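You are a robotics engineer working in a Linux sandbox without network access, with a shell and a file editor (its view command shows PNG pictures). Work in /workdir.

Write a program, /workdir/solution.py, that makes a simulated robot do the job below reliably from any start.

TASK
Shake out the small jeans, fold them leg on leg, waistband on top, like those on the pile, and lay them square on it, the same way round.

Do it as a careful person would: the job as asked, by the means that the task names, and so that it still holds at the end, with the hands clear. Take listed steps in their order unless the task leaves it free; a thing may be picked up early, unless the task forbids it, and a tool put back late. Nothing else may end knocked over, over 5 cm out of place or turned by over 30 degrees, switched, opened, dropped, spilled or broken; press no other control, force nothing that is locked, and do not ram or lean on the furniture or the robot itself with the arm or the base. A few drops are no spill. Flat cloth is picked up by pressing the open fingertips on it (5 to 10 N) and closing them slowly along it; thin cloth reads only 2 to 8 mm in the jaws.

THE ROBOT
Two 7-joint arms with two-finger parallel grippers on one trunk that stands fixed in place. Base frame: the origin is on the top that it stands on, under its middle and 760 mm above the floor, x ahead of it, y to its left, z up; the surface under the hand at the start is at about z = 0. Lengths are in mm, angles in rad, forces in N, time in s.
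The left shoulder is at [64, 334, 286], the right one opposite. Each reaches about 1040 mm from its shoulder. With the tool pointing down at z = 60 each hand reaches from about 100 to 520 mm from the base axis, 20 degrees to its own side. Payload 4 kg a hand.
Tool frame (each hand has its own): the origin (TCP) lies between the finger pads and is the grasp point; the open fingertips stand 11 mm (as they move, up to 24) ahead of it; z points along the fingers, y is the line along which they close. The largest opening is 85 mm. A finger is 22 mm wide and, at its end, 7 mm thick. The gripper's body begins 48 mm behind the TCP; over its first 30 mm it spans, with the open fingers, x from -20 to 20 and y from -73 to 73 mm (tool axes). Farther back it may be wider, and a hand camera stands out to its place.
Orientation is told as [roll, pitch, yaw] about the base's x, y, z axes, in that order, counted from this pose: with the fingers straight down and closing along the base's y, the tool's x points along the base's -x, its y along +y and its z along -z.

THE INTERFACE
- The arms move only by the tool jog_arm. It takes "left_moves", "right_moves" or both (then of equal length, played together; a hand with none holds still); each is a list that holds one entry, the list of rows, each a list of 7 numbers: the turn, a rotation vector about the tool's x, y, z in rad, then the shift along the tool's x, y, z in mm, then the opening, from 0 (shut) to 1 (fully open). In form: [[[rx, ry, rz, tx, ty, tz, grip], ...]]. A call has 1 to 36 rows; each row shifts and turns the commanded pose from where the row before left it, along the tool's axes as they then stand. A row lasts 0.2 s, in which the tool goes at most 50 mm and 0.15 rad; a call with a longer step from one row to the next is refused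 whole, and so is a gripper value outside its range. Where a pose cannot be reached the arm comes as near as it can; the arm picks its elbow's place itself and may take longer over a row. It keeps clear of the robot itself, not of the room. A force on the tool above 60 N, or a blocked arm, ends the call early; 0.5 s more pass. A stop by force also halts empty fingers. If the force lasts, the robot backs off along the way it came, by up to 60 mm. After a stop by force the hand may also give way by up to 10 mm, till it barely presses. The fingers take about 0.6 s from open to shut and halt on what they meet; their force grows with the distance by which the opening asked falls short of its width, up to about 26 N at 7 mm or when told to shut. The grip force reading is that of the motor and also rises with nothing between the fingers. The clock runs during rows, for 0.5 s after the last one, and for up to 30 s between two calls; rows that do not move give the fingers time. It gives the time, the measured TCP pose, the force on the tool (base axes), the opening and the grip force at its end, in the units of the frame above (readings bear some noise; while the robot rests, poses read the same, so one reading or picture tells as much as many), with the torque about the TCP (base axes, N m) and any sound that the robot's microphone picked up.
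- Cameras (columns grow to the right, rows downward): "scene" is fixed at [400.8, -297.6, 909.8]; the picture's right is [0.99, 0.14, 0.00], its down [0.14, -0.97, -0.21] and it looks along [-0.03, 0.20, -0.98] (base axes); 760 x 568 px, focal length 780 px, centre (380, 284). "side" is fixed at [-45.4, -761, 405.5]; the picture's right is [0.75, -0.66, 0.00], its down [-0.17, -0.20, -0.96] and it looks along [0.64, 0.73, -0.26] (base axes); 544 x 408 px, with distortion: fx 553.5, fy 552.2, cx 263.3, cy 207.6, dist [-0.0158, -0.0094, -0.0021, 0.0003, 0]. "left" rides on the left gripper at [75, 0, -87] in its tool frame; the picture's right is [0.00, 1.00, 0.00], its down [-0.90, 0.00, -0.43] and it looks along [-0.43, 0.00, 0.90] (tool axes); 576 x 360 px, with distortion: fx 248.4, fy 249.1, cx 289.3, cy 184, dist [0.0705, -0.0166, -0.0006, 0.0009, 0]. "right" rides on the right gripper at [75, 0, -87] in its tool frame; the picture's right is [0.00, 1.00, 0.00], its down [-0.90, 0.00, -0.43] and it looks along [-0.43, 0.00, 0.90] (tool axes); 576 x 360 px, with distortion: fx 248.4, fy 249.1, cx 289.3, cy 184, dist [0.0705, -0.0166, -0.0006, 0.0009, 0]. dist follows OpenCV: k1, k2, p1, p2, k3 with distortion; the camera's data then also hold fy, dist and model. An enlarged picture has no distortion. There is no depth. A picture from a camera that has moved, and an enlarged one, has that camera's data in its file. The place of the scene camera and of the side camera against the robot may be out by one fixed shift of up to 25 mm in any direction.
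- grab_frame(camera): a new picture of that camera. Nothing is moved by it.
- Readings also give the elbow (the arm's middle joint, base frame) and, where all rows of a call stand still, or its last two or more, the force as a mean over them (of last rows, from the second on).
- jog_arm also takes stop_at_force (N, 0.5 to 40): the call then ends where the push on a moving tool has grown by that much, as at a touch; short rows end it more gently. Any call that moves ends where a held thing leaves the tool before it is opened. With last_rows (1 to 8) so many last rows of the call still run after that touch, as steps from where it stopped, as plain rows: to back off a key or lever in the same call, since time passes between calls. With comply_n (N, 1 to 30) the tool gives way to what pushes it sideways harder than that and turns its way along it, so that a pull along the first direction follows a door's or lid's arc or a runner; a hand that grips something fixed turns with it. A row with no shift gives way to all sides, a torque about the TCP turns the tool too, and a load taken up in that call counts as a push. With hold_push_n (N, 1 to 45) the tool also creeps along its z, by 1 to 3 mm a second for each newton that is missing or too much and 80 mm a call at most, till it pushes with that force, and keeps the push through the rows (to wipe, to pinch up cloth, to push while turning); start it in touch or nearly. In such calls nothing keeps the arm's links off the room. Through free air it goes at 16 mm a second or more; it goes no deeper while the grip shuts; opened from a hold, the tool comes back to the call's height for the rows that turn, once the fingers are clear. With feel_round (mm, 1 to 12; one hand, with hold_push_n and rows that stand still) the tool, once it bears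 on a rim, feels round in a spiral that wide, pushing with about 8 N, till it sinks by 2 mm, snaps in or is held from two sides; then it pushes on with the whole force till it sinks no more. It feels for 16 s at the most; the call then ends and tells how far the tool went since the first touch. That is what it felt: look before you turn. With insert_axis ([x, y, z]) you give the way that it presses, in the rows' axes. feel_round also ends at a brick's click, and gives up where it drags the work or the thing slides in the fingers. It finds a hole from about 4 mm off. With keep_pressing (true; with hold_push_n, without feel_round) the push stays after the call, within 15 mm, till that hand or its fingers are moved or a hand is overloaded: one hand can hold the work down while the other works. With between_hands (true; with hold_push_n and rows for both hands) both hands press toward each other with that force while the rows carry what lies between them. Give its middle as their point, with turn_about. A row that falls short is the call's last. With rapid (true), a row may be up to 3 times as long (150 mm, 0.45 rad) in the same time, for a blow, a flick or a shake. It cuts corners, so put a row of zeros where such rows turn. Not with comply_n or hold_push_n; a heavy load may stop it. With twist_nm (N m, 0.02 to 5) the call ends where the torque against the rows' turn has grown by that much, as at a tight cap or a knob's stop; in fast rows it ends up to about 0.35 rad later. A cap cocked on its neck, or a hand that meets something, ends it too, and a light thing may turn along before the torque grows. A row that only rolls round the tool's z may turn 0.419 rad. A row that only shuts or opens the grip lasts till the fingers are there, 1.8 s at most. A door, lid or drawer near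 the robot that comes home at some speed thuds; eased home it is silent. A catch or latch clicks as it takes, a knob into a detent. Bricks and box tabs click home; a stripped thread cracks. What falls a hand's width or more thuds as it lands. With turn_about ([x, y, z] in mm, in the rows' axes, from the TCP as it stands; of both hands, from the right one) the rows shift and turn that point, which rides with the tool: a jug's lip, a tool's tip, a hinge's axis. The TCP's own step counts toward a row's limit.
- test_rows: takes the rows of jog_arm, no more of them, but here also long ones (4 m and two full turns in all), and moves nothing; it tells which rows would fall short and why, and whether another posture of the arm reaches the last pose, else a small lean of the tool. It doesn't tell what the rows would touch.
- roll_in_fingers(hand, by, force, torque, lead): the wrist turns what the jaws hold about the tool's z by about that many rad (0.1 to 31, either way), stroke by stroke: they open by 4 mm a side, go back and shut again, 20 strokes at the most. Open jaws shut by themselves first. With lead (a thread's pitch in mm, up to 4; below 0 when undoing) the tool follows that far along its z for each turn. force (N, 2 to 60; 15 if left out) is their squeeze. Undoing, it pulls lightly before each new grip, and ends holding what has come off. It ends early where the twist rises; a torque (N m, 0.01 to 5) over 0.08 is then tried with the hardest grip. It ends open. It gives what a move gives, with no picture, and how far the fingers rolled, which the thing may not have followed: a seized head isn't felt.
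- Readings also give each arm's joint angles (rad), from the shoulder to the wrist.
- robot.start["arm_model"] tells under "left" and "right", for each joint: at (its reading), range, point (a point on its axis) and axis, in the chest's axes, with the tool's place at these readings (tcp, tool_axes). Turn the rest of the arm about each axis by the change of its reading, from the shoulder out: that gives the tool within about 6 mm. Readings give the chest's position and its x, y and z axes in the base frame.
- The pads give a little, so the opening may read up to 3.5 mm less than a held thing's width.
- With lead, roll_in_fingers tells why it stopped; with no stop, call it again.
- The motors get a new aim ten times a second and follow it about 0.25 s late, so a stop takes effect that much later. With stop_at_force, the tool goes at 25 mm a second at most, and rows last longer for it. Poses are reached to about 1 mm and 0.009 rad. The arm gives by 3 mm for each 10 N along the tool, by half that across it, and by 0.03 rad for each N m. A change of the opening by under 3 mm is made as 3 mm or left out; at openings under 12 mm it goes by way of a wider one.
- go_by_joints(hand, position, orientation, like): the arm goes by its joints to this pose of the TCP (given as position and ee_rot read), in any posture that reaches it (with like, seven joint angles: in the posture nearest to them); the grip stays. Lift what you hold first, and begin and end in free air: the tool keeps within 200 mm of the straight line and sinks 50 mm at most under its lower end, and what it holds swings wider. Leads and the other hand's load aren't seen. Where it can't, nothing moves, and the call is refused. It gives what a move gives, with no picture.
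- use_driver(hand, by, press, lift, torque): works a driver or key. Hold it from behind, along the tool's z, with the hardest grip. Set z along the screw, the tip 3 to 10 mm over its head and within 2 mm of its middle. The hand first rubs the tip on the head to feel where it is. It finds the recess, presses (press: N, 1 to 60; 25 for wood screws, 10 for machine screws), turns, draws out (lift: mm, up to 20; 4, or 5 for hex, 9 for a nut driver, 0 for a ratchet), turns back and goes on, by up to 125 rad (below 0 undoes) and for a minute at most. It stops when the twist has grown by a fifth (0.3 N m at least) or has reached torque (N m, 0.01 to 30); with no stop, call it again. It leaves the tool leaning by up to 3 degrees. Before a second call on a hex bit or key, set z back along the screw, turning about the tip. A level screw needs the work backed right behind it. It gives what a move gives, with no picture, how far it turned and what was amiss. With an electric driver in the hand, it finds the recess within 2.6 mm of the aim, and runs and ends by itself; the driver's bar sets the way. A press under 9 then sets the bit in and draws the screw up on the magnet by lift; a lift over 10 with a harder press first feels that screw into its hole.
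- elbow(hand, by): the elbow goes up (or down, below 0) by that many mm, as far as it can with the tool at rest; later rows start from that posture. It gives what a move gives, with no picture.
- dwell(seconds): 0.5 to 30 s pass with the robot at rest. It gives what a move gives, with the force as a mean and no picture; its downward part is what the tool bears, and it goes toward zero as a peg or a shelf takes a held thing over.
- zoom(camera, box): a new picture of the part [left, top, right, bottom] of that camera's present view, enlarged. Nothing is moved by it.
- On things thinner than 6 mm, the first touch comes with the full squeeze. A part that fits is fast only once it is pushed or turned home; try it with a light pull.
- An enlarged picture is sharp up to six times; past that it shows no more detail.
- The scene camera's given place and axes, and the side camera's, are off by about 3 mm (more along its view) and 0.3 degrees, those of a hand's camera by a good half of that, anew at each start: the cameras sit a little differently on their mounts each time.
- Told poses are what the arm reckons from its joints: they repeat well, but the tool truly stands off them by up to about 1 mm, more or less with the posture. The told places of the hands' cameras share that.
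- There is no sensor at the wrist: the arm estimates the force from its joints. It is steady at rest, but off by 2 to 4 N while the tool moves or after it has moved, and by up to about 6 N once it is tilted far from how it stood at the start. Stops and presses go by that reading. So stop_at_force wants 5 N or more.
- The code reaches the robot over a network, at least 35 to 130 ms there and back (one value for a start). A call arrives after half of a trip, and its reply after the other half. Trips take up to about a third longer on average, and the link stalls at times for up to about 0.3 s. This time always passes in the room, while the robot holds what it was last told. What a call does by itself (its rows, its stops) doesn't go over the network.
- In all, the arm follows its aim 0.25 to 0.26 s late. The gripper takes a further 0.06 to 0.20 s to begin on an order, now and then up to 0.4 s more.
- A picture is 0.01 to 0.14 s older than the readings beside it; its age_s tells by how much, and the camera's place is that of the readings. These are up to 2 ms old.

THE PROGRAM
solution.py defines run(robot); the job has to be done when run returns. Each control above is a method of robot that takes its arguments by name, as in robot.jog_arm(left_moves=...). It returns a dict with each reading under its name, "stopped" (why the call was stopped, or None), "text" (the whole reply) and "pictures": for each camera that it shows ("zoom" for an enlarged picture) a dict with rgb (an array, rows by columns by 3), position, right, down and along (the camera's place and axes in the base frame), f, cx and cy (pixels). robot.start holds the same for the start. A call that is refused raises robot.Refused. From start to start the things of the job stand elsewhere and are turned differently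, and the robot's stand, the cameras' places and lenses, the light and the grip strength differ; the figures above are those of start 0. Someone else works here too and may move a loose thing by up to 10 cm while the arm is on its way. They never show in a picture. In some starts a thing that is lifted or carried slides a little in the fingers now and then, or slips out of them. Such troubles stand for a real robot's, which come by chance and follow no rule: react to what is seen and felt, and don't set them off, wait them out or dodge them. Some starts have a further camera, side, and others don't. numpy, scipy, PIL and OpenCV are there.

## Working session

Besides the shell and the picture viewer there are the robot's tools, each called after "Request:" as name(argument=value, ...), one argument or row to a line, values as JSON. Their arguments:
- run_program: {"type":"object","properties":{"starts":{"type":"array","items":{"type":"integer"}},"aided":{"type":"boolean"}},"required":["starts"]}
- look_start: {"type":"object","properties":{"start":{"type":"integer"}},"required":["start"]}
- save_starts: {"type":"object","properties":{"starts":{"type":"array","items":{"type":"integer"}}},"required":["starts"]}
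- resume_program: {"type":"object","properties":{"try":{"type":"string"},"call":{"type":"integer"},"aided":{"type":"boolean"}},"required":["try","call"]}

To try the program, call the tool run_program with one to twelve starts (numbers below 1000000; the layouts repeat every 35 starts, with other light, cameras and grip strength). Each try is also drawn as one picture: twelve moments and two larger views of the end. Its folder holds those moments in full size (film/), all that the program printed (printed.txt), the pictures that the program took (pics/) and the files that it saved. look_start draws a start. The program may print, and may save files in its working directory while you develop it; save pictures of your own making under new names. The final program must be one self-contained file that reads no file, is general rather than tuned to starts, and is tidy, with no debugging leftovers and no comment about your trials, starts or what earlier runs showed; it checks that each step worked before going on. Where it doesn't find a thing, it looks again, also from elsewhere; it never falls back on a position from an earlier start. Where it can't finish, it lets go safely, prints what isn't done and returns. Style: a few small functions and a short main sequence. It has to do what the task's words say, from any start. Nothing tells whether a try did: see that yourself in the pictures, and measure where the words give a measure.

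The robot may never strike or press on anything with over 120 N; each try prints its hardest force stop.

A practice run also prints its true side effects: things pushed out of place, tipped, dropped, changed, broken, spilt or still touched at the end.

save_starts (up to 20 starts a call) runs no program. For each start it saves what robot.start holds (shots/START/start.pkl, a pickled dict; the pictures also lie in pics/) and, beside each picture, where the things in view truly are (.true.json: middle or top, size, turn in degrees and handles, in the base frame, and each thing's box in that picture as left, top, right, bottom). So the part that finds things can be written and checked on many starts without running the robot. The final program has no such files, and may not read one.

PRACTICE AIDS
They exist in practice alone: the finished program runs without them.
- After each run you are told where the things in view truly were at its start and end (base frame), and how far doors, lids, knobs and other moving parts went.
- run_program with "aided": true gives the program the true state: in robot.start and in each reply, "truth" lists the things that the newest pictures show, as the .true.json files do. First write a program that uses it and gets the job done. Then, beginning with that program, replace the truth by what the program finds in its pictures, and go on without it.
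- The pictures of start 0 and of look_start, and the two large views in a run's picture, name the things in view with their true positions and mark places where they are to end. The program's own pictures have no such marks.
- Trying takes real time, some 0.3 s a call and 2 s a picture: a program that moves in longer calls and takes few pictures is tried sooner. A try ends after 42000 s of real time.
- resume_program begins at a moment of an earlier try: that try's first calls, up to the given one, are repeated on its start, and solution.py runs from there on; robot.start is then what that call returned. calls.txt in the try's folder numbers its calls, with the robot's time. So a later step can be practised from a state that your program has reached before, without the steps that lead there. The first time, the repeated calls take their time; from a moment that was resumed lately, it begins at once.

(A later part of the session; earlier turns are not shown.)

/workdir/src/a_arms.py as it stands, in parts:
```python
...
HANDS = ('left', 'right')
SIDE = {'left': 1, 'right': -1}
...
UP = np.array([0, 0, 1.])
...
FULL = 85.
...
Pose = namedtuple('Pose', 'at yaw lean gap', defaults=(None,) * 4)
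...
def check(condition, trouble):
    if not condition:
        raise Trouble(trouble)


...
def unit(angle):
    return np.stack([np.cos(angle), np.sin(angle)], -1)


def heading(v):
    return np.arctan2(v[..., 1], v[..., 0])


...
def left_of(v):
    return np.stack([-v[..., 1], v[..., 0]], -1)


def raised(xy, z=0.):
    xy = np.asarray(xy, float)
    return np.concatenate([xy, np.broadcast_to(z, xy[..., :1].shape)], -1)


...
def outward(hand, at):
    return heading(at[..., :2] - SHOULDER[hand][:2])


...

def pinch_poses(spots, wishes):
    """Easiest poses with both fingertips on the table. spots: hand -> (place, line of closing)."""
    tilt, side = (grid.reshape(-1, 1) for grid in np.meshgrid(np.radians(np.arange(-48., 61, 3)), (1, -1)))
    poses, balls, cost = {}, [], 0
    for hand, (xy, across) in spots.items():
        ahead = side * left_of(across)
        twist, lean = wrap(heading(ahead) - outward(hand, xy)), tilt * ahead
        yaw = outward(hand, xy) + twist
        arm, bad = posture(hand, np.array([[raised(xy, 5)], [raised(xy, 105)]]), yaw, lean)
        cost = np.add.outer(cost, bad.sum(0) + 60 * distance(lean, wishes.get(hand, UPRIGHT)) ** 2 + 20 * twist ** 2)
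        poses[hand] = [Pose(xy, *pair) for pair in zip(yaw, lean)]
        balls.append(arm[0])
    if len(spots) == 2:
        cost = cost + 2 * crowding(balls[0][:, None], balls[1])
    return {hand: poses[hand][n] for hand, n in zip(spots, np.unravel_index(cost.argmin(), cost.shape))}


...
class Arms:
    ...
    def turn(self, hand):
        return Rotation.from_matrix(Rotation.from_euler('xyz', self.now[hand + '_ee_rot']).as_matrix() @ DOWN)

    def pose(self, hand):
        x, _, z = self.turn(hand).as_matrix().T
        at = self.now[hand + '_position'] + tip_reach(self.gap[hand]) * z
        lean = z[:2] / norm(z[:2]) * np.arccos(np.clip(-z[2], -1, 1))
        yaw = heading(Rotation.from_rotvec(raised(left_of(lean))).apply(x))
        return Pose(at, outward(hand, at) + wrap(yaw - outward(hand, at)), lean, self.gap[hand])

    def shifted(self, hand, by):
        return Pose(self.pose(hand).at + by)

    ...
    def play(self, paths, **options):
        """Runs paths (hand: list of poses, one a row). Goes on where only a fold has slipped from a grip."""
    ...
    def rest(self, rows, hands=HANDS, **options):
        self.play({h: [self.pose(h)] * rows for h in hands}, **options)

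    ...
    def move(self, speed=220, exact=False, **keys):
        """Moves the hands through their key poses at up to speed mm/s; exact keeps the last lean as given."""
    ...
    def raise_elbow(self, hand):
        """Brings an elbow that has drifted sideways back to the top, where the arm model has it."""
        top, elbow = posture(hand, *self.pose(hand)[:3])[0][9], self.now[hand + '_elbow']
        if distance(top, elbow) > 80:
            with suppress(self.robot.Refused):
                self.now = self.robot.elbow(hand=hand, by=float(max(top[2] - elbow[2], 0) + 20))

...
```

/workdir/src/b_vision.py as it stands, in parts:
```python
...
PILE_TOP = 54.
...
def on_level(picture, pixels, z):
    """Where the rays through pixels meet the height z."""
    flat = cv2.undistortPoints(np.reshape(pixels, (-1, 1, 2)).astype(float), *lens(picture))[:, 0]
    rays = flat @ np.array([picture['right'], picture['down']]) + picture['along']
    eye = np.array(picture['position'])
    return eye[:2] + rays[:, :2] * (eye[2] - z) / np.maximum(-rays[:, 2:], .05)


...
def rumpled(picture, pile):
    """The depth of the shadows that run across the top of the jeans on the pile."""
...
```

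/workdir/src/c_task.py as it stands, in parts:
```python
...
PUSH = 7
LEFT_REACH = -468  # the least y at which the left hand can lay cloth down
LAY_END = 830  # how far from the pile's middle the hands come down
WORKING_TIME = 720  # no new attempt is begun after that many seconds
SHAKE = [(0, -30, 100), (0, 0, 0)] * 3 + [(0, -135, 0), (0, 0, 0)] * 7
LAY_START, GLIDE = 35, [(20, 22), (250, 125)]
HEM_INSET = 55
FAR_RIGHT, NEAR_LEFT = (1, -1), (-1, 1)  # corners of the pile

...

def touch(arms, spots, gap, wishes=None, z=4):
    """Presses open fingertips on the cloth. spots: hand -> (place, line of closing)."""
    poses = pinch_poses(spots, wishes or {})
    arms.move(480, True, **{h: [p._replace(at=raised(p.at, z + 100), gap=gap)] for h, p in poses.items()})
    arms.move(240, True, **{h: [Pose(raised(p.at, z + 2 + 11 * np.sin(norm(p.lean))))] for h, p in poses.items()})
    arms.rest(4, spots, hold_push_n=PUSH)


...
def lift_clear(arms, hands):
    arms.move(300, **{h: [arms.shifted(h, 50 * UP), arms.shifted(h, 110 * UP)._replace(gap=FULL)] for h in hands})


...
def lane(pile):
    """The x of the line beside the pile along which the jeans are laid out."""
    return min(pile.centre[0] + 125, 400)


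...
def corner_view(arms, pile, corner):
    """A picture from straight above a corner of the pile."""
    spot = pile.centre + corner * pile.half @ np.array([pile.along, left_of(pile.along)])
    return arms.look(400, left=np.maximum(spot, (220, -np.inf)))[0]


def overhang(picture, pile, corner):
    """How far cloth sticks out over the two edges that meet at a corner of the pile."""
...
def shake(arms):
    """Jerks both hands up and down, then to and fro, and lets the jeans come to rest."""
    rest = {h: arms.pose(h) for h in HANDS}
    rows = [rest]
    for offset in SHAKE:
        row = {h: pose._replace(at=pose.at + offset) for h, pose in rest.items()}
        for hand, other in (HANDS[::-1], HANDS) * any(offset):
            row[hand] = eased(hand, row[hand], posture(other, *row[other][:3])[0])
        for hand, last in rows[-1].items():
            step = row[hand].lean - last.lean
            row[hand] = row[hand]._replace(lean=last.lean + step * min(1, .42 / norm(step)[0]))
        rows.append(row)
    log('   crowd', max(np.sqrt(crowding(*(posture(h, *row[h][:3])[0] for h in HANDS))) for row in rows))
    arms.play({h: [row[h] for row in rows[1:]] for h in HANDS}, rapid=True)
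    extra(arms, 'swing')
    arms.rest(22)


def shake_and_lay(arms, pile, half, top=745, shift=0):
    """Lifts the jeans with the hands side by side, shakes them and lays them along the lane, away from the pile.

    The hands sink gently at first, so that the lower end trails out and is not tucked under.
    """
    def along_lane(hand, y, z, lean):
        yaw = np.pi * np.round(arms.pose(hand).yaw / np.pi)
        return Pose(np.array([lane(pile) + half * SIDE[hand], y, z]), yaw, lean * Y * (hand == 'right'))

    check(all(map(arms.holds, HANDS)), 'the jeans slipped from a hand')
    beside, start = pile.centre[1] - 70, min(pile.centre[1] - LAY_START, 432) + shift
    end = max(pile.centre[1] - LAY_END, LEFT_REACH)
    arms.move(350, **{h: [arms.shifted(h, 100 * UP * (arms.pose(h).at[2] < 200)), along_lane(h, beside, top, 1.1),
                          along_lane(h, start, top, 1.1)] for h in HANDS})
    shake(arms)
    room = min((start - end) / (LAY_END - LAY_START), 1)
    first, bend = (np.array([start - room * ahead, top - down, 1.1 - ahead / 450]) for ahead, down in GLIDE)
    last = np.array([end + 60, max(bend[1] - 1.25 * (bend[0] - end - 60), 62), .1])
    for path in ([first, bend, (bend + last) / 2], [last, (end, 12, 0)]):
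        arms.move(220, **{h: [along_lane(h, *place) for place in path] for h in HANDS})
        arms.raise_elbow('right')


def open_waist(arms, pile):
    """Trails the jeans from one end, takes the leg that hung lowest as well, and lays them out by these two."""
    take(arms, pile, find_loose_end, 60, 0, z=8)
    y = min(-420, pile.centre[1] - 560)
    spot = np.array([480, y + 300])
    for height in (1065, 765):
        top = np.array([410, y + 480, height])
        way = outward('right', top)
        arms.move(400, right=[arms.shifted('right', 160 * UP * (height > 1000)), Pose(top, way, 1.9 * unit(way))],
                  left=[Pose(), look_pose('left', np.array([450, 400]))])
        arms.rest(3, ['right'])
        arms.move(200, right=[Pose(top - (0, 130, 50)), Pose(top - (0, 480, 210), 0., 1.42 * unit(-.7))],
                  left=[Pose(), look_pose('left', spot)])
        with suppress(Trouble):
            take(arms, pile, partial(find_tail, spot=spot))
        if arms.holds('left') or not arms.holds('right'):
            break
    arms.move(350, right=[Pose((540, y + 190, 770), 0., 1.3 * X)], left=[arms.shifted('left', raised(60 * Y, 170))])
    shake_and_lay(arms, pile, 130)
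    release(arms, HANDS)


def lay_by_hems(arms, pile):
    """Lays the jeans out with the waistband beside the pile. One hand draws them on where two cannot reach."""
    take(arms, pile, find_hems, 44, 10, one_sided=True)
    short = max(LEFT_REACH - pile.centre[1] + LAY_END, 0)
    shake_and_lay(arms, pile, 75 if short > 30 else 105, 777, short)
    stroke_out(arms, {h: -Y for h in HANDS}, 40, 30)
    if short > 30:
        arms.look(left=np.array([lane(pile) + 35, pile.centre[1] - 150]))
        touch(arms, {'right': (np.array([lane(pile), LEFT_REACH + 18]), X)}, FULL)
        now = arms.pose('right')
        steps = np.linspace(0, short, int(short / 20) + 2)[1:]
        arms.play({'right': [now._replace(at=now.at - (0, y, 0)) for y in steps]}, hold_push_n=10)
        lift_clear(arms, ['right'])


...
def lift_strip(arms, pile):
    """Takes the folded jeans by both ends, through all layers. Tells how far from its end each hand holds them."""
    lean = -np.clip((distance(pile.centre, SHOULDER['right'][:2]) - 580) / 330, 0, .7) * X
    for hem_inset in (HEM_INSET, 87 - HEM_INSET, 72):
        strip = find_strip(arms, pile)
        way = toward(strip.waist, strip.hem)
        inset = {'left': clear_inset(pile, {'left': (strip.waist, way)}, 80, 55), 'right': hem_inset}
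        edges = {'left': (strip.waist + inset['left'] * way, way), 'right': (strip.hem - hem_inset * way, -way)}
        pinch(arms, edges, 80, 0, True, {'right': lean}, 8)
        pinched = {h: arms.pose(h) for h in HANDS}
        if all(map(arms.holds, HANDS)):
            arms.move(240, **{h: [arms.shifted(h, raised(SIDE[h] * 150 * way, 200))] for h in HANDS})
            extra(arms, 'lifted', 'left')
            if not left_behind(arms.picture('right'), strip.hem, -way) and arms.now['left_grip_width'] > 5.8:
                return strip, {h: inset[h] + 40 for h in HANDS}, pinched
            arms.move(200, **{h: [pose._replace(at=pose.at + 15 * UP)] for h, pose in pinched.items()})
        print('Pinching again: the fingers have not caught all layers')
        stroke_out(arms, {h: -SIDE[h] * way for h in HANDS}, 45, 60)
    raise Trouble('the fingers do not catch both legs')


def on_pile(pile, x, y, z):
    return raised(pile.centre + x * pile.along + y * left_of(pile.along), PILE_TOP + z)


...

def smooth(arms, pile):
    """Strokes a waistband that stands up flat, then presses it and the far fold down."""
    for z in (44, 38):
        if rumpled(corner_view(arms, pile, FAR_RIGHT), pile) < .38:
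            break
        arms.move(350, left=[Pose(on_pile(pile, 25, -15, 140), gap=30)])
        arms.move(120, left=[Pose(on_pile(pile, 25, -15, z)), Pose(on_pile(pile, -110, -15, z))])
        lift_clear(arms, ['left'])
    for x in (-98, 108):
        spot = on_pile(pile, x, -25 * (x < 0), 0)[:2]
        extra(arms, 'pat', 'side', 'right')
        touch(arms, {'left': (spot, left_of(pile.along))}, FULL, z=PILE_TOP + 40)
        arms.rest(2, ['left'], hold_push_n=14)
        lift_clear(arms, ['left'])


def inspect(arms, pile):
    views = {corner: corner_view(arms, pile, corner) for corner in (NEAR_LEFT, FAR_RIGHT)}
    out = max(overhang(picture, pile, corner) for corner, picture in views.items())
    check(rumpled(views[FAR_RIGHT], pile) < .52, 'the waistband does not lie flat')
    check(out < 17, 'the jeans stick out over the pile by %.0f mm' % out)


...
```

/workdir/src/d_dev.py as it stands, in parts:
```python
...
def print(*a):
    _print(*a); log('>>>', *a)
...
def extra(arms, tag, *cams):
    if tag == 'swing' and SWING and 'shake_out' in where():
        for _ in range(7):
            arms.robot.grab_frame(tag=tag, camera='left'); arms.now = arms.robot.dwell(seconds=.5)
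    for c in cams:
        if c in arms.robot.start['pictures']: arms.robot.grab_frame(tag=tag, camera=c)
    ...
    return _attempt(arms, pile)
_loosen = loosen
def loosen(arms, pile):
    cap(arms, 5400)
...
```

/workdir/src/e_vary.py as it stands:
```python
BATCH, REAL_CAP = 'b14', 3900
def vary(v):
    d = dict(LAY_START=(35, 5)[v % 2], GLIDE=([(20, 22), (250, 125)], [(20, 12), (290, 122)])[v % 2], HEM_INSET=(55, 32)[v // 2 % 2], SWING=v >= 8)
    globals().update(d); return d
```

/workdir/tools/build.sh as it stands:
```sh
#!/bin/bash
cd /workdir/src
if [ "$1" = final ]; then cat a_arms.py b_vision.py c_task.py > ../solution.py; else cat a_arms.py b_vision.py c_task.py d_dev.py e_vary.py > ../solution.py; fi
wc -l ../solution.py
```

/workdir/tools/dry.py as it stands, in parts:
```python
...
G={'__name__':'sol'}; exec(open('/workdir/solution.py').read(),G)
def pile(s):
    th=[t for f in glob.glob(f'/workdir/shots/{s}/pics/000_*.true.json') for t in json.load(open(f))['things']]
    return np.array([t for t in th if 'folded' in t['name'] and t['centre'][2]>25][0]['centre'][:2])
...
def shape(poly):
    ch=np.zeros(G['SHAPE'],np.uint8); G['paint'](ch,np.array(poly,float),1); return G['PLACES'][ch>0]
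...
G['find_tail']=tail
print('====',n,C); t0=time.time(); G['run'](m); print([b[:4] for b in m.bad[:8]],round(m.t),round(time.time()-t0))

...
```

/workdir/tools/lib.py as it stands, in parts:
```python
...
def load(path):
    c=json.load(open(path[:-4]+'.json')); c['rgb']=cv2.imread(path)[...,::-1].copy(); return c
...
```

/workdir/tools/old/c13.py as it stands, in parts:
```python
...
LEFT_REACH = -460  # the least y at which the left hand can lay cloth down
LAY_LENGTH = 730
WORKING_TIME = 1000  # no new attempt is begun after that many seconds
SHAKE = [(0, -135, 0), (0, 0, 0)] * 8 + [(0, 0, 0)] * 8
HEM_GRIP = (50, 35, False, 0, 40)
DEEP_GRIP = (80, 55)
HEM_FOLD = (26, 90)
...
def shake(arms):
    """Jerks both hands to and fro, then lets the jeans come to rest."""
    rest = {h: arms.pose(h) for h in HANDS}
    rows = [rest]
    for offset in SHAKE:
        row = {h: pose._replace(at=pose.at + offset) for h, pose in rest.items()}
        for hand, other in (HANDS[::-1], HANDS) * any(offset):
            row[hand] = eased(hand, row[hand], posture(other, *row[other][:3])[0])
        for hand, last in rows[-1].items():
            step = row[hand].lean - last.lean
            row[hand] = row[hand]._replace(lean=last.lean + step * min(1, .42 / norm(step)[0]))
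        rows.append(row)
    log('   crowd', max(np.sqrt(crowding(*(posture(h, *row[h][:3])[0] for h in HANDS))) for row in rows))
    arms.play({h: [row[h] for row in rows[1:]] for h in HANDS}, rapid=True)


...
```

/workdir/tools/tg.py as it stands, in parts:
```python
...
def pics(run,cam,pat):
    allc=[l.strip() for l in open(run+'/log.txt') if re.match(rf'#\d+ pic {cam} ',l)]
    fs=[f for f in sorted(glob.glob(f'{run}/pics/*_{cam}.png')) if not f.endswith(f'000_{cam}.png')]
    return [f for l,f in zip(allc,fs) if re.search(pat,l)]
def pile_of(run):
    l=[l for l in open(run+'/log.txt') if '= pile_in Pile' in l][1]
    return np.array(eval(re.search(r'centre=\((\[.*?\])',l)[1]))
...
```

```bash
cd /workdir; cp src/c_task.py tools/old/c14.py; python3 - <<'E'
s=open('src/c_task.py').read()
def rep(a,b):
    global s
    assert s.count(a)==1,a
    s=s.replace(a,b)
rep("LAY_END = 830  # how far from the pile's middle the hands come down\n","LAY_LENGTH = 730\n")
rep("SHAKE = [(0, -30, 100), (0, 0, 0)] * 3 + [(0, -135, 0), (0, 0, 0)] * 7\nLAY_START, GLIDE = 35, [(20, 22), (250, 125)]\nHEM_INSET = 55\n","SHAKE = [(0, -135, 0), (0, 0, 0)] * 8 + [(0, 0, 0)] * 8\nDROP, LEVEL, OUT = 0, 1, .35\n")
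rep('up and down, then to and fro, and lets','to and fro, then lets')
rep("    extra(arms, 'swing')\n    arms.rest(22)\n","    extra(arms, 'swing', 'left', 'side')\n")
a=s.index('def shake_and_lay'); b=s.index('def open_waist')
s=s[:a]+'''def shake_and_lay(arms, pile, half, longer=0, shift=0):
    """Lifts the jeans with the hands side by side, shakes them and lays them along the lane, away from the pile.

    High up, the hands tip about the edge that they hold, so that they do not skew the cloth.
    """
    def along_lane(hand, y, z, tip):
        yaw = np.pi * np.round(arms.pose(hand).yaw / np.pi)
        at = np.array([lane(pile) + half * SIDE[hand], y, z])
        if hand == 'right':
            return Pose(at, yaw, 1.1 * tip * Y - OUT * (1 - tip) * (z > 100) * X)
        return Pose(at - DROP * tip * UP, yaw + .45 * tip * LEVEL, 1.6 * tip * LEVEL * unit(.45 - np.pi / 2))

    check(all(map(arms.holds, HANDS)), 'the jeans slipped from a hand')
    beside, top = pile.centre[1] - 70, 745 + longer
    start = beside + shift
    end = max(start - LAY_LENGTH - longer, LEFT_REACH)
    arms.move(350, **{h: [arms.shifted(h, 100 * UP * (arms.pose(h).at[2] < 200)), along_lane(h, beside, top, 1),
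                          along_lane(h, start, top, 1)] for h in HANDS})
    shake(arms)
    bend, last = np.array([start - 175, top - 140, .55]), np.array([end + 60, top + 47 - start + end, 0])
    for path in ([(start - 60, top - 75, .85), bend, (bend + last) / 2 * (1, 1, .5)], [last, (end, 12, 0)]):
        arms.move(220, **{h: [along_lane(h, *place) for place in path] for h in HANDS})
        arms.raise_elbow('right')


'''+s[b:]
rep("short = max(LEFT_REACH - pile.centre[1] + LAY_END, 0)\n    shake_and_lay(arms, pile, 75 if short > 30 else 105, 777, short)","short = max(LEFT_REACH + LAY_LENGTH + 102 - pile.centre[1], 0)\n    shake_and_lay(arms, pile, 75 if short > 30 else 105, 32, short)")
rep("(HEM_INSET, 87 - HEM_INSET, 72)","(32, 55, 72)")
a=s.index('def smooth'); b=s.index('def inspect')
s=s[:a]+'''def iron(arms, pile, x):
    """Pins the top layer down at x with one finger, while the other strokes it toward the waistband."""
    slope = .2
    arms.move(350, True, left=[Pose(on_pile(pile, x, -15, 120), heading(pile.along) - np.pi / 2, -slope * pile.along, 8)])
    arms.move(160, True, left=[Pose(on_pile(pile, x, -15, 22))])
    arms.rest(4, ['left'], hold_push_n=PUSH)
    pinned, line = arms.pose('left'), raised(-np.cos(slope) * pile.along, np.sin(slope))
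    arms.play({'left': [pinned._replace(at=pinned.at + (gap - 8) / 2 * line, gap=gap) for gap in np.linspace(15, FULL, 8)]})
    extra(arms, 'ironed', 'side', 'right')
    lift_clear(arms, ['left'])


def slide(arms, pile, x, by, push=PUSH):
    """Presses on the top layer at x and shifts it along the pile."""
    touch(arms, {'left': (on_pile(pile, x, -5, 0)[:2], left_of(pile.along))}, FULL, z=PILE_TOP + 20)
    pressed = arms.pose('left')
    arms.play({'left': [pressed._replace(at=pressed.at + raised(step * pile.along)) for step in np.linspace(0, by, 6)]},
              hold_push_n=push)
    lift_clear(arms, ['left'])


def smooth(arms, pile):
    """Strokes the waistband flat and presses the far fold down."""
    rumpled(corner_view(arms, pile, FAR_RIGHT), pile)
    for x in (10, -35):
        iron(arms, pile, x)
        rumpled(corner_view(arms, pile, FAR_RIGHT), pile)
    slide(arms, pile, 100, 0)


'''+s[b:]
open('src/c_task.py','w').write(s)

s=open('src/d_dev.py').read()
a=s.index("    if tag == 'swing'"); b=s.index("    for c in cams")
s=s[:a]+s[b:]
rep("_loosen = loosen\n","""_inspect = inspect
def inspect(arms, pile):
    try: _inspect(arms, pile)
    except Trouble as t: print('INSPECT', t)
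    slide(arms, pile, 60, 30, SLIDE_PUSH)
    for c in (NEAR_LEFT, FAR_RIGHT): overhang(corner_view(arms, pile, c), pile, c)
_loosen = loosen
""")
open('src/d_dev.py','w').write(s)
open('src/e_vary.py','w').write('''
BATCH, REAL_CAP = 'b15', 3900
def vary(v):
    d = dict(DROP=(0, 28)[v % 2], LEVEL=(1, 0)[v % 2], SLIDE_PUSH=(3, 7)[v // 2 % 2])
    globals().update(d); return d
''')
E
tools/build.sh; (for n in 1 2 3; do V=0 python3 tools/dry.py $n; done > /tmp/o1 2>&1 &  for n in 1 2 3; do V=1 python3 tools/dry.py $n; done > /tmp/o2 2>&1; wait); cat /tmp/o1 /tmp/o2 | cut -c1-220
```

```text
1071 ../solution.py
==== 1 [475. 414.]
   sway {'left': (-2.47),'right': (-0.94)} {'left': ([4.28e-16,1.57e-01]),'right': ([4.16e-17,6.80e-01])}
>>> INSPECT the waistband does not lie flat
>>> Done: the jeans lie folded on the pile.
[] 237 11
   elbow left wall gap 191.0 at 36.0
   elbow right wall gap 133.0 at 36.0 wardrobe 79.0 at 127.0
==== 2 [425. 464.]
   sway {'left': (-2.44),'right': (1.82)} {'left': ([2.18e-16,1.57e-01]),'right': ([6.46e-16,6.80e-01])}
>>> INSPECT the waistband does not lie flat
>>> Done: the jeans lie folded on the pile.
[] 237 9
   elbow left wall gap 241.0 at 36.0
   elbow right wall gap 183.0 at 36.0 wardrobe 105.0 at 102.0
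==== 3 [275. 414.]
   sway {'left': (-2.47),'right': (2.68)} {'left': ([4.28e-16,1.57e-01]),'right': ([3.52e-17,5.75e-01])}
>>> INSPECT the waistband does not lie flat
>>> Done: the jeans lie folded on the pile.
[(206.1, 'left', 6, 9), (206.1, 'left', 7, 19)] 237 12
   elbow left wall gap 345.0 at 201.0
   elbow right wall gap 333.0 at 36.0 wardrobe 191.0 at 31.0
==== 1 [475. 414.]
   sway {'left': (-2.47),'right': (-0.94)} {'left': ([4.28e-16,1.57e-01]),'right': ([4.16e-17,6.80e-01])}
>>> INSPECT the waistband does not lie flat
>>> Done: the jeans lie folded on the pile.
[] 237 12
   elbow left wall gap 191.0 at 36.0
   elbow right wall gap 133.0 at 36.0 wardrobe 80.0 at 126.0
==== 2 [425. 464.]
   sway {'left': (-2.44),'right': (1.82)} {'left': ([2.18e-16,1.57e-01]),'right': ([6.46e-16,6.80e-01])}
>>> INSPECT the waistband does not lie flat
>>> Done: the jeans lie folded on the pile.
[] 237 11
   elbow left wall gap 241.0 at 36.0
   elbow right wall gap 183.0 at 36.0 wardrobe 105.0 at 102.0
==== 3 [275. 414.]
   sway {'left': (-2.47),'right': (2.68)} {'left': ([4.28e-16,1.57e-01]),'right': ([3.52e-17,5.75e-01])}
>>> INSPECT the waistband does not lie flat
>>> Done: the jeans lie folded on the pile.
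[(205.9, 'left', 6, 9), (205.9, 'left', 7, 19)] 237 11
   elbow left wall gap 345.0 at 201.0
   elbow right wall gap 333.0 at 36.0 wardrobe 191.0 at 31.0
```

```bash
cd /workdir; V=0 python3 tools/dry.py 1 v q > /tmp/o1 2>&1 & V=0 python3 tools/dry.py 3 v q > /tmp/o2; wait; grep -E "shake_and_lay|crowd" /tmp/o1 | sed -E 's/ w[0-9.]+//g' | cut -c1-230; grep -E "smooth|slide" /tmp/o2 | sed -E 's/ r:.*//' | cut -c1-150 | head -24; sed -n 1,60p tools/mock.py | cut -c1-220
```

```text
#31 [52.6/2] open_waist.shake_and_lay.move s1 l:[530,344,745] L[41,-67] Y26 q[-0.8,0.3,-0.0,0.8,-1.5,1.9,-0.3] r:[270,344,745] L[22,66] Y-0 q[-1.4,-0.5,-1.9,0.6,-1.0,1.1,-0.9] 
   crowd 0.0
#32 [58.0/3] open_waist.shake_and_lay.shake s0 l:[530,344,745] L[41,-67] Y26 q[-0.5,0.3,0.5,0.9,-1.7,2.0,-0.3] r:[270,344,745] L[22,66] Y-0 q[-1.4,-0.5,-1.8,0.6,-1.0,1.2,-0.9] 
#35 [61.5/3] open_waist.shake_and_lay.move s0 l:[530,-79,333] L[13,-26] Y4 q[0.7,0.4,0.1,1.3,-0.4,1.0,-0.5] r:[270,-78,333] L[-12,21] Y0 q[-1.4,-0.2,-1.5,1.8,-0.6,1.6,-0.0] 
#36 [61.5/3] open_waist.shake_and_lay.raise_elbow s0 l:[530,-79,333] L[13,-26] Y4 q[0.7,0.4,0.1,1.3,-0.4,1.0,-0.5] r:[270,-78,333] L[-12,21] Y0 q[-1.4,-0.2,-1.5,1.8,-0.6,1.6,-0.0] 
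#37 [64.3/3] open_waist.shake_and_lay.move s1 l:[530,-386,12] L[15,-24] Y-0 q[1.0,1.3,0.2,0.6,-0.3,0.8,-0.9] r:[270,-386,12] L[-9,8] Y0 q[-2.9,-0.8,-2.2,2.4,-0.9,0.8,1.5] 
#38 [64.3/3] open_waist.shake_and_lay.raise_elbow s0 l:[530,-386,12] L[15,-24] Y-0 q[1.0,1.3,0.2,0.6,-0.3,0.8,-0.9] r:[270,-386,12] L[-9,8] Y0 q[-2.9,-0.8,-2.2,2.4,-0.9,0.8,1.5] 
#50 [82.7/4] shake_out.shake_and_lay.move s1 l:[492,344,745] L[46,-64] Y26 q[-0.7,0.2,0.2,1.0,-1.5,1.9,-0.1] r:[308,344,745] L[7,72] Y0 q[0.8,0.4,-0.7,0.6,-0.0,0.9,-1.2] 
   crowd 0.0
#51 [88.0/4] shake_out.shake_and_lay.shake s0 l:[492,344,745] L[46,-64] Y26 q[-0.3,0.2,0.8,1.0,-1.7,2.0,-0.1] r:[308,344,745] L[7,72] Y-0 q[0.7,0.5,-0.8,0.6,0.1,0.9,-1.2] 
#54 [91.6/4] shake_out.shake_and_lay.move s0 l:[492,-78,333] L[10,-28] Y4 q[0.7,0.3,0.1,1.4,-0.4,1.0,-0.5] r:[308,-78,333] L[-10,24] Y0 q[-0.3,0.1,-0.7,1.7,-0.4,1.3,-0.3] 
#55 [94.3/5] shake_out.shake_and_lay.move s1 l:[492,-386,12] L[9,-23] Y0 q[1.0,1.3,0.1,0.6,-0.3,0.8,-0.9] r:[308,-386,12] L[-4,12] Y0 q[-0.7,0.6,-0.3,2.3,0.1,0.4,0.3] 
#67 [113.0/6] shake_out.lay_by_hems.shake_and_lay.move s1 l:[505,344,777] L[45,-66] Y26 q[-0.7,0.3,0.2,0.8,-1.6,1.9,-0.3] r:[295,344,777] L[7,76] Y0 q[0.8,0.4,-0.7,0.6,-0.0,0.9,-1.2] 
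   crowd 0.0
#68 [118.3/6] shake_out.lay_by_hems.shake_and_lay.shake s0 l:[505,344,777] L[45,-66] Y26 q[-0.4,0.3,0.7,0.9,-1.8,2.0,-0.3] r:[295,344,777] L[7,76] Y0 q[0.7,0.4,-0.8,0.6,0.1,0.9,-1.3] 
#71 [121.8/6] shake_out.lay_by_hems.shake_and_lay.move s0 l:[505,-94,350] L[13,-26] Y4 q[0.7,0.4,0.2,1.3,-0.3,1.0,-0.6] r:[295,-95,349] L[-13,22] Y0 q[-0.3,0.1,-0.7,1.7,-0.4,1.5,-0.3] 
#72 [124.6/7] shake_out.lay_by_hems.shake_and_lay.move s1 l:[505,-418,12] L[16,-27] Y0 q[1.1,1.3,0.2,0.6,-0.3,0.7,-0.9] r:[295,-418,12] L[-6,7] Y0 q[-0.6,0.6,-0.3,2.3,0.2,0.4,0.2] 
#129 [189.9/10] smooth.corner_view.swing s0 l:[351,314,400] w85.0 L[10,0] Y-0 q[0.1,-0.2,-0.0,1.7,0.0,1.4,-0.1]
#131 [192.3/10] smooth.iron.move s0 l:[288,399,187] w8.0 L[-11,0] Y-90 q[0.0,0.1,0.3,2.1,0.0,1.1,1.8]
#132 [193.6/10] smooth.iron.move s0 l:[285,399,76] w8.0 L[-11,0] Y-90 q[-0.0,0.4,0.3,2.3,-0.1,0.7,1.9]
#133 [195.0/10] smooth.iron.rest s0 l:[285,399,76] w8.0 L[-11,0] Y-90 q[-0.0,0.4,0.3,2.3,-0.1,0.7,1.9]
#134 [197.1/10] smooth.iron s0 l:[245,399,71] w85.0 L[-11,0] Y-90 q[-0.1,0.3,0.3,2.4,-0.0,0.6,1.9]
#137 [198.1/10] smooth.iron.lift_clear.move s0 l:[247,399,194] w85.0 L[-11,0] Y-90 q[0.0,0.0,0.3,2.2,0.1,1.1,1.8]
#138 [201.1/10] smooth.corner_view.swing s0 l:[351,314,400] w85.0 L[10,0] Y-0 q[0.1,-0.2,-0.0,1.7,0.0,1.4,-0.1]
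#140 [203.4/10] smooth.iron.move s0 l:[243,399,187] w8.0 L[-11,0] Y-90 q[0.1,0.0,0.4,2.3,0.1,1.1,1.8]
#141 [204.8/10] smooth.iron.move s0 l:[240,399,76] w8.0 L[-11,0] Y-90 q[0.0,0.3,0.4,2.4,-0.1,0.6,2.0]
#142 [206.1/10] smooth.iron.rest s0 l:[240,399,76] w8.0 L[-11,0] Y-90 q[0.0,0.3,0.4,2.4,-0.1,0.6,2.0]
#143 [208.3/10] smooth.iron s0 l:[200,399,71] w85.0 L[-11,0] Y-90 q[-0.1,0.3,0.3,2.5,-0.0,0.5,2.0]
#146 [209.2/10] smooth.iron.lift_clear.move s0 l:[202,399,194] w85.0 L[-11,0] Y-90 q[0.0,-0.1,0.3,2.3,0.1,1.1,1.8]
#147 [212.2/10] smooth.corner_view.swing s0 l:[351,314,400] w85.0 L[10,0] Y-0 q[0.1,-0.2,-0.0,1.7,0.0,1.4,-0.1]
#149 [213.4/10] smooth.slide.touch.move s0 l:[375,409,174] w85.0 L[-6,0] Y0 q[-0.1,0.3,0.2,2.0,-0.0,1.0,0.3]
#150 [214.5/10] smooth.slide.touch.move s0 l:[375,409,77] w85.0 L[-6,0] Y0 q[-0.1,0.5,0.2,2.1,-0.1,0.7,0.3]
#151 [215.9/10] smooth.slide.touch.rest s0 l:[375,409,77] w85.0 L[-6,0] Y0 q[-0.1,0.5,0.2,2.1,-0.1,0.7,0.3]
#152 [217.6/10] smooth.slide s0 l:[375,409,77] w85.0 L[-6,0] Y0 q[-0.1,0.5,0.2,2.1,-0.1,0.7,0.3]
#153 [218.6/10] smooth.slide.lift_clear.move s0 l:[375,409,187] w85.0 L[-6,0] Y0 q[-0.1,0.3,0.2,2.0,-0.0,1.0,0.3]
#161 [225.7/10] inspect.slide.touch.move s0 l:[335,409,174] w85.0 L[-9,0] Y0 q[-0.1,0.2,0.2,2.1,-0.0,1.0,0.3]
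#162 [226.9/10] inspect.slide.touch.move s0 l:[335,409,78] w85.0 L[-9,0] Y0 q[-0.1,0.4,0.2,2.2,-0.1,0.7,0.3]
#163 [228.2/10] inspect.slide.touch.rest s0 l:[335,409,78] w85.0 L[-9,0] Y0 q[-0.1,0.4,0.2,2.2,-0.1,0.7,0.3]
#164 [230.0/10] inspect.slide s0 l:[365,409,78] w85.0 L[-9,0] Y0 q[-0.1,0.5,0.2,2.1,-0.1,0.7,0.3]
#165 [230.9/10] inspect.slide.lift_clear.move s0 l:[365,409,188] w85.0 L[-9,0] Y0 q[-0.1,0.3,0.2,1.9,-0.0,1.1,0.3]
import sys,copy,numpy as np,json
sys.path.insert(0,'/workdir/tools')
from lib import *; from kin import Arm
class Mock:
    class Refused(Exception): pass
    def __init__(s,n):
        s.start=start(n); s.r=dict(s.start); s.arm={h:Arm(s.start,h) for h in('left','right')}
        s.q={h:np.array(s.start[h+'_joint angles']) for h in s.arm}; s.t=0; s.trace=[]; s.bad=[]; s.gapmin=1e9
        th={}
        for c in s.start['pictures']:
            for t in json.load(open(f'/workdir/shots/{n}/pics/000_{c}.true.json'))['things']: th[tuple(t['centre'])]=t
        s.start['truth']=list(th.values())
    def jog_arm(s,left_moves=None,right_moves=None,rapid=False,**kw):
        r=dict(s.r); k=3 if rapid else 1
        for h,m in(('left',left_moves),('right',right_moves)):
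            if not m: continue
            assert len(m[0])<=36
            p=np.array(r[h+'_position']); R=Rot.from_euler('xyz',r[h+'_ee_rot']).as_matrix()@R0; n=len(m[0])
            for i,row in enumerate(m[0]):
                assert np.linalg.norm(row[3:6])<=50*k+1e-6 and np.linalg.norm(row[:3])<=.15*k+1e-6 and 0<=row[6]<=1,row
                p=p+R@row[3:6]; R=R@Rot.from_rotvec(row[:3]).as_matrix()
                q=s.q[h].copy(); q[2]*=.985
                s.q[h],e=s.arm[h].ik(p,R,q)
                s.trace.append((round(s.t),h,*s.arm[h].fk(s.q[h])[2][3].round()))
                if e>.01: s.bad.append((round(s.t,1),h,i,round(float(e*300)),np.round(s.q[h],1).tolist()))
            r[h+'_position']=p.round(1).tolist(); r[h+'_ee_rot']=Rot.from_matrix(R@R0).as_euler('xyz').tolist()
            r[h+'_elbow']=s.arm[h].fk(s.q[h])[2][3].tolist(); r[h+'_joint angles']=s.q[h].tolist(); r[h+'_grip_width']=round(max(7,row[6]*85),1)
        s.t+=.2*n+.55; r['time_s']=s.t; s.r=r; return r
    def go_by_joints(s,hand,position,orientation,like):
        r=dict(s.r); s.q[hand],e=s.arm[hand].ik(np.array(position),Rot.from_euler('xyz',orientation).as_matrix()@R0,like); assert e<.01
        r[hand+'_elbow']=s.arm[hand].fk(s.q[hand])[2][3].tolist(); r[hand+'_position']=position; r[hand+'_ee_rot']=orientation; r[hand+'_joint angles']=s.q[hand].tolist(); s.t+=3; r['time_s']=s.t; s.r=r; return r
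    def grab_frame(s,camera):
        return {'pictures':{camera:s.start['pictures'][camera]},'truth':[]}
    def dwell(s,seconds): s.t+=seconds; return s.r
    def elbow(s,hand,by): return s.r
```

```bash
cd /workdir; python3 - <<'E'
import sys; sys.path.insert(0,'/workdir/tools')
from tg import *
exec(open('src/a_arms.py').read()); exec(open('src/b_vision.py').read())
r='runs/014_start178'; p=load(pics(r,'left','swing')[3]); c=pile_of(r)
print(c,(on_level(p,[(138,258),(135,280),(85,358),(0,215),(205,225)],-760)-c).round(), (on_level(p,[(35,178),(180,172),(190,25)],0)-c).round())
E
python3 - <<'E'
def edit(f,*prs):
    s=open(f).read()
    for a,b in prs:
        assert s.count(a)==1,a
        s=s.replace(a,b)
    open(f,'w').write(s)
edit('/workdir/src/a_arms.py',('''def pinch_poses(spots, wishes):
    """Easiest poses with both fingertips on the table. spots: hand -> (place, line of closing)."""''','''def pinch_poses(spots, wishes, slope):
    """Easiest poses on the table. spots: hand -> (place, line of closing), a line that rises by slope."""'''),
("outward(hand, xy)), tilt * ahead","outward(hand, xy)), tilt * ahead + slope * across"))
s=open('/workdir/src/c_task.py').read()
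a=s.index('def iron'); b=s.index('def slide')
s=s[:a]+'''def iron(arms, pile, x):
    """Pins the top layer down at x with one finger, while the other strokes it toward the waistband."""
    touch(arms, {'left': (on_pile(pile, x, -15, 0)[:2], -pile.along)}, 8, z=PILE_TOP + 18, slope=.17)
    pinned, line = arms.pose('left'), arms.turn('left').apply((0, 1, 0))
    line *= np.sign(line[2])
    arms.play({'left': [pinned._replace(at=pinned.at + (gap - 8) / 2 * line, gap=gap) for gap in np.linspace(15, FULL, 8)]})
    extra(arms, 'ironed', 'side', 'right')
    lift_clear(arms, ['left'])


'''+s[b:]
open('/workdir/src/c_task.py','w').write(s)
edit('/workdir/src/c_task.py',("wishes=None, z=4):\n    \"\"\"Presses","wishes=None, z=4, slope=0):\n    \"\"\"Presses"),("pinch_poses(spots, wishes or {})","pinch_poses(spots, wishes or {}, slope)"))
E
tools/build.sh; (for n in 3 23 12 21 8; do V=0 python3 tools/dry.py $n; done > /tmp/o1 2>&1 &  for n in 0 25 30 5; do V=$((n%2)) python3 tools/dry.py $n; done > /tmp/o2 2>&1; V=0 python3 tools/dry.py 23 v | grep -E "iron|shake_and_lay.move" | sed -E 's/ w[0-9.]+//g'| cut -c1-170 >> /tmp/o2; wait); cat /tmp/o1 /tmp/o2 | grep -v "INSPECT\|Done\|sway\|left wall" | cut -c1-220
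```

```text
[276. 416.] [[ 406.  941.]
 [ 279.  925.]
 [ -96. 1076.]
 [ 685. 1878.]
 [ 612.  562.]] [[ 591.  945.]
 [ 620.  425.]
 [1472.  518.]]
1069 ../solution.py
==== 3 [275. 414.]
[] 235 10
   elbow right wall gap 333.0 at 36.0 wardrobe 191.0 at 31.0
==== 23 [225. 164.]
#35 [60.8/4] open_waist.shake_and_lay.move s27 l:[480,-245,417] w7 L[16,-31] Y4 r:[220,-244,418] w7 L[-10,-2] Y-0 
[] 245 13
   elbow right wall gap 362.0 at 58.0 wardrobe 351.0 at 82.0
==== 12 [425.  64.]
#35 [60.9/4] open_waist.shake_and_lay.move s41 l:[530,-295,468] w7 L[18,-40] Y4 r:[270,-294,467] w7 L[-1,1] Y0 
#52 [90.4/7] shake_out.shake_and_lay.move s15 l:[492,-294,468] w7 L[18,-38] Y4 r:[308,-295,467] w7 L[3,7] Y0 
[(53.0, 'right', 0, 6)] 247 14
   elbow right wall gap 172.0 at 58.0 wardrobe 313.0 at 156.0
==== 21 [275. 314.]
[] 244 12
   elbow right wall gap 333.0 at 52.0 wardrobe 254.0 at 65.0
==== 8 [325. 464.]
[] 236 12
   elbow right wall gap 282.0 at 36.0 wardrobe 123.0 at 31.0
==== 0 [325. 164.]
[] 246 12
   elbow right wall gap 297.0 at 175.0 wardrobe 153.0 at 64.0
==== 25 [475. 214.]
[] 245 12
   elbow right wall gap 135.0 at 36.0 wardrobe 192.0 at 125.0
==== 30 [475. 114.]
#35 [61.0/4] open_waist.shake_and_lay.move s21 l:[530,-270,443] w7 L[17,-35] Y4 r:[270,-270,442] w7 L[-4,4] Y0 
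[] 246 12
   elbow right wall gap 122.0 at 58.0 wardrobe 266.0 at 156.0
==== 5 [375. 364.]
[] 235 13
   elbow right wall gap 233.0 at 36.0 wardrobe 156.0 at 126.0
#31 [52.4/2] open_waist.shake_and_lay.move s0 l:[480,94,745] L[31,-64] Y26 r:[220,94,745] L[20,47] Y-0 
#35 [60.8/4] open_waist.shake_and_lay.move s27 l:[480,-245,417] L[16,-31] Y4 r:[220,-244,418] L[-10,-2] Y-0 
#36 [63.5/4] open_waist.shake_and_lay.move s1 l:[480,-468,12] L[18,-33] Y-0 r:[220,-468,12] L[-13,3] Y0 
#48 [81.9/5] shake_out.shake_and_lay.move s0 l:[444,94,745] L[32,-66] Y26 r:[256,94,745] L[1,54] Y0 
#52 [90.2/6] shake_out.shake_and_lay.move s8 l:[444,-245,417] L[10,-32] Y4 r:[256,-244,417] L[-8,9] Y0 
#53 [93.0/7] shake_out.shake_and_lay.move s1 l:[444,-468,12] L[10,-33] Y0 r:[256,-468,12] L[-6,8] Y0 
#65 [112.2/8] shake_out.lay_by_hems.shake_and_lay.move s1 l:[425,294,777] L[54,-71] Y26 r:[275,294,777] L[4,72] Y-0 
#69 [121.0/9] shake_out.lay_by_hems.shake_and_lay.move s0 l:[425,-144,349] L[8,-35] Y4 r:[275,-145,349] L[-5,30] Y0 
#70 [123.8/9] shake_out.lay_by_hems.shake_and_lay.move s1 l:[425,-468,12] L[6,-34] Y0 r:[275,-468,12] L[6,15] Y-0 
#136 [202.0/12] smooth.iron.touch.move s0 l:[237,148,185] L[-10,6] Y-90 r:[229,-126,450] L[-9,21] Y0 
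#137 [203.0/12] smooth.iron.touch.move s0 l:[235,149,76] L[-10,6] Y-90 r:[229,-126,450] L[-9,21] Y0 
#138 [204.3/12] smooth.iron.touch.rest s0 l:[235,149,76] L[-10,6] Y-90 r:[229,-126,450] L[-9,21] Y0 
#139 [206.5/12] smooth.iron s0 l:[195,150,70] L[-10,6] Y-90 r:[229,-126,450] L[-9,21] Y0 
#142 [207.4/12] smooth.iron.lift_clear.move s0 l:[197,149,193] L[-10,6] Y-90 r:[229,-126,450] L[-9,21] Y0 
#145 [212.2/13] smooth.iron.touch.move s0 l:[192,147,185] L[-10,9] Y-90 r:[229,-126,450] L[-9,21] Y0 
#146 [213.1/13] smooth.iron.touch.move s0 l:[190,149,77] L[-10,9] Y-90 r:[229,-126,450] L[-9,21] Y0 
#147 [214.5/13] smooth.iron.touch.rest s0 l:[190,149,77] L[-10,9] Y-90 r:[229,-126,450] L[-9,21] Y0 
#148 [216.6/13] smooth.iron s0 l:[150,150,70] L[-10,9] Y-90 r:[229,-126,450] L[-9,21] Y0 
#151 [217.6/13] smooth.iron.lift_clear.move s0 l:[152,148,193] L[-10,9] Y-90 r:[229,-126,450] L[-9,21] Y0 
```

```bash
cd /workdir; cat > /tmp/dbg.py <<'E'
import re
src=open('/workdir/tools/dry.py').read().replace("print('====',n,C)","""
_pl=G['Arms'].plan
def pl(self,exact,keys):
    f=_pl(self,exact,keys)
    if self.strain>20:
        P=[G['posture'](h,f[i,:,:3],f[i,:,3],f[i,:,4:6]) for i,h in enumerate(('left','right'))]
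        for k in range(f.shape[1]): print(f[0,k,:3].round(),np.degrees(f[0,k,3:6]).round(),np.degrees(f[1,k,4:6]).round(),np.sqrt([P[0][1][k],P[1][1][k],G['crowding'](P[0][0][k],P[1][0][k])]).round())
    return f
G['Arms'].plan=pl
print('====',n,C)""")
exec(src)
E
V=0 python3 /tmp/dbg.py 12 | head -20;  V=1 python3 /tmp/dbg.py 12 | head -20
```

```text
==== 12 [425.  64.]
[530.  -6. 745.] [ 26.  32. -64.] [19. 46.] [0. 0. 0.]
[530. -36. 708.] [ 24.  31. -62.] [18. 40.] [0. 0. 0.]
[530. -66. 670.] [ 22.  29. -60.] [17. 34.] [0. 0. 0.]
[ 530. -104.  648.] [ 19.  28. -57.] [18. 26.] [0. 5. 0.]
[ 530. -143.  627.] [ 17.  26. -53.] [19. 19.] [ 0. 22.  0.]
[ 530. -181.  605.] [ 14.  23. -49.] [18. 13.] [ 0. 37.  0.]
[ 530. -219.  559.] [ 11.  21. -45.] [12.  7.] [ 0. 41.  0.]
[ 530. -257.  513.] [  7.  19. -41.] [6. 3.] [ 0. 35.  0.]
[ 530. -294.  468.] [  4.  18. -40.] [-1.  1.] [ 0. 19.  0.]
#35 [60.9/2] open_waist.shake_and_lay.move s41 l:[530,-295,468] w7 L[18,-40] Y4 r:[270,-294,467] w7 L[-1,1] Y0 
#52 [90.4/3] shake_out.shake_and_lay.move s15 l:[492,-294,468] w7 L[18,-38] Y4 r:[308,-295,467] w7 L[3,7] Y0 
   sway {'left': (-2.96),'right': (0.85)} {'left': ([ 1.24e-11,-9.99e-10]),'right': ([ 1.24e-11,-9.99e-10])}
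>>> INSPECT the waistband does not lie flat
>>> Done: the jeans lie folded on the pile.
[(53.0, 'right', 0, 6)] 247 7
   elbow left wall gap 235.0 at 36.0
   elbow right wall gap 172.0 at 58.0 wardrobe 313.0 at 156.0
==== 12 [425.  64.]
[530.  -6. 717.] [  0.  43. -32.] [18. 47.] [0. 0. 0.]
[530. -21. 699.] [  0.  41. -31.] [17. 44.] [0. 0. 0.]
[530. -36. 682.] [  0.  39. -31.] [16. 41.] [0. 0. 0.]
[530. -51. 664.] [  0.  37. -30.] [15. 37.] [0. 0. 0.]
[530. -66. 646.] [  0.  35. -30.] [16. 32.] [0. 0. 0.]
[ 530. -104.  627.] [  0.  34. -31.] [18. 25.] [0. 5. 0.]
[ 530. -143.  608.] [  0.  33. -32.] [19. 19.] [ 0. 22.  0.]
[ 530. -181.  590.] [  0.  32. -33.] [18. 13.] [ 1. 37.  0.]
[ 530. -219.  548.] [  0.  30. -32.] [12.  7.] [ 0. 41.  0.]
[ 530. -257.  506.] [  0.  29. -32.] [6. 3.] [ 0. 35.  0.]
[ 530. -294.  464.] [  0.  28. -32.] [-1.  1.] [ 0. 19.  0.]
#35 [60.8/2] open_waist.shake_and_lay.move s41 l:[530,-295,464] w7 L[28,-32] Y0 r:[270,-294,467] w7 L[-1,1] Y-0 
#52 [90.2/3] shake_out.shake_and_lay.move s15 l:[492,-295,464] w7 L[22,-33] Y0 r:[308,-295,467] w7 L[3,9] Y0 
   sway {'left': (-2.96),'right': (0.85)} {'left': ([ 1.24e-11,-9.99e-10]),'right': ([ 1.24e-11,-9.99e-10])}
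>>> INSPECT the waistband does not lie flat
>>> Done: the jeans lie folded on the pile.
[(52.9, 'right', 0, 7)] 247 6
   elbow left wall gap 235.0 at 36.0
   elbow right wall gap 174.0 at 58.0 wardrobe 313.0 at 156.0
```

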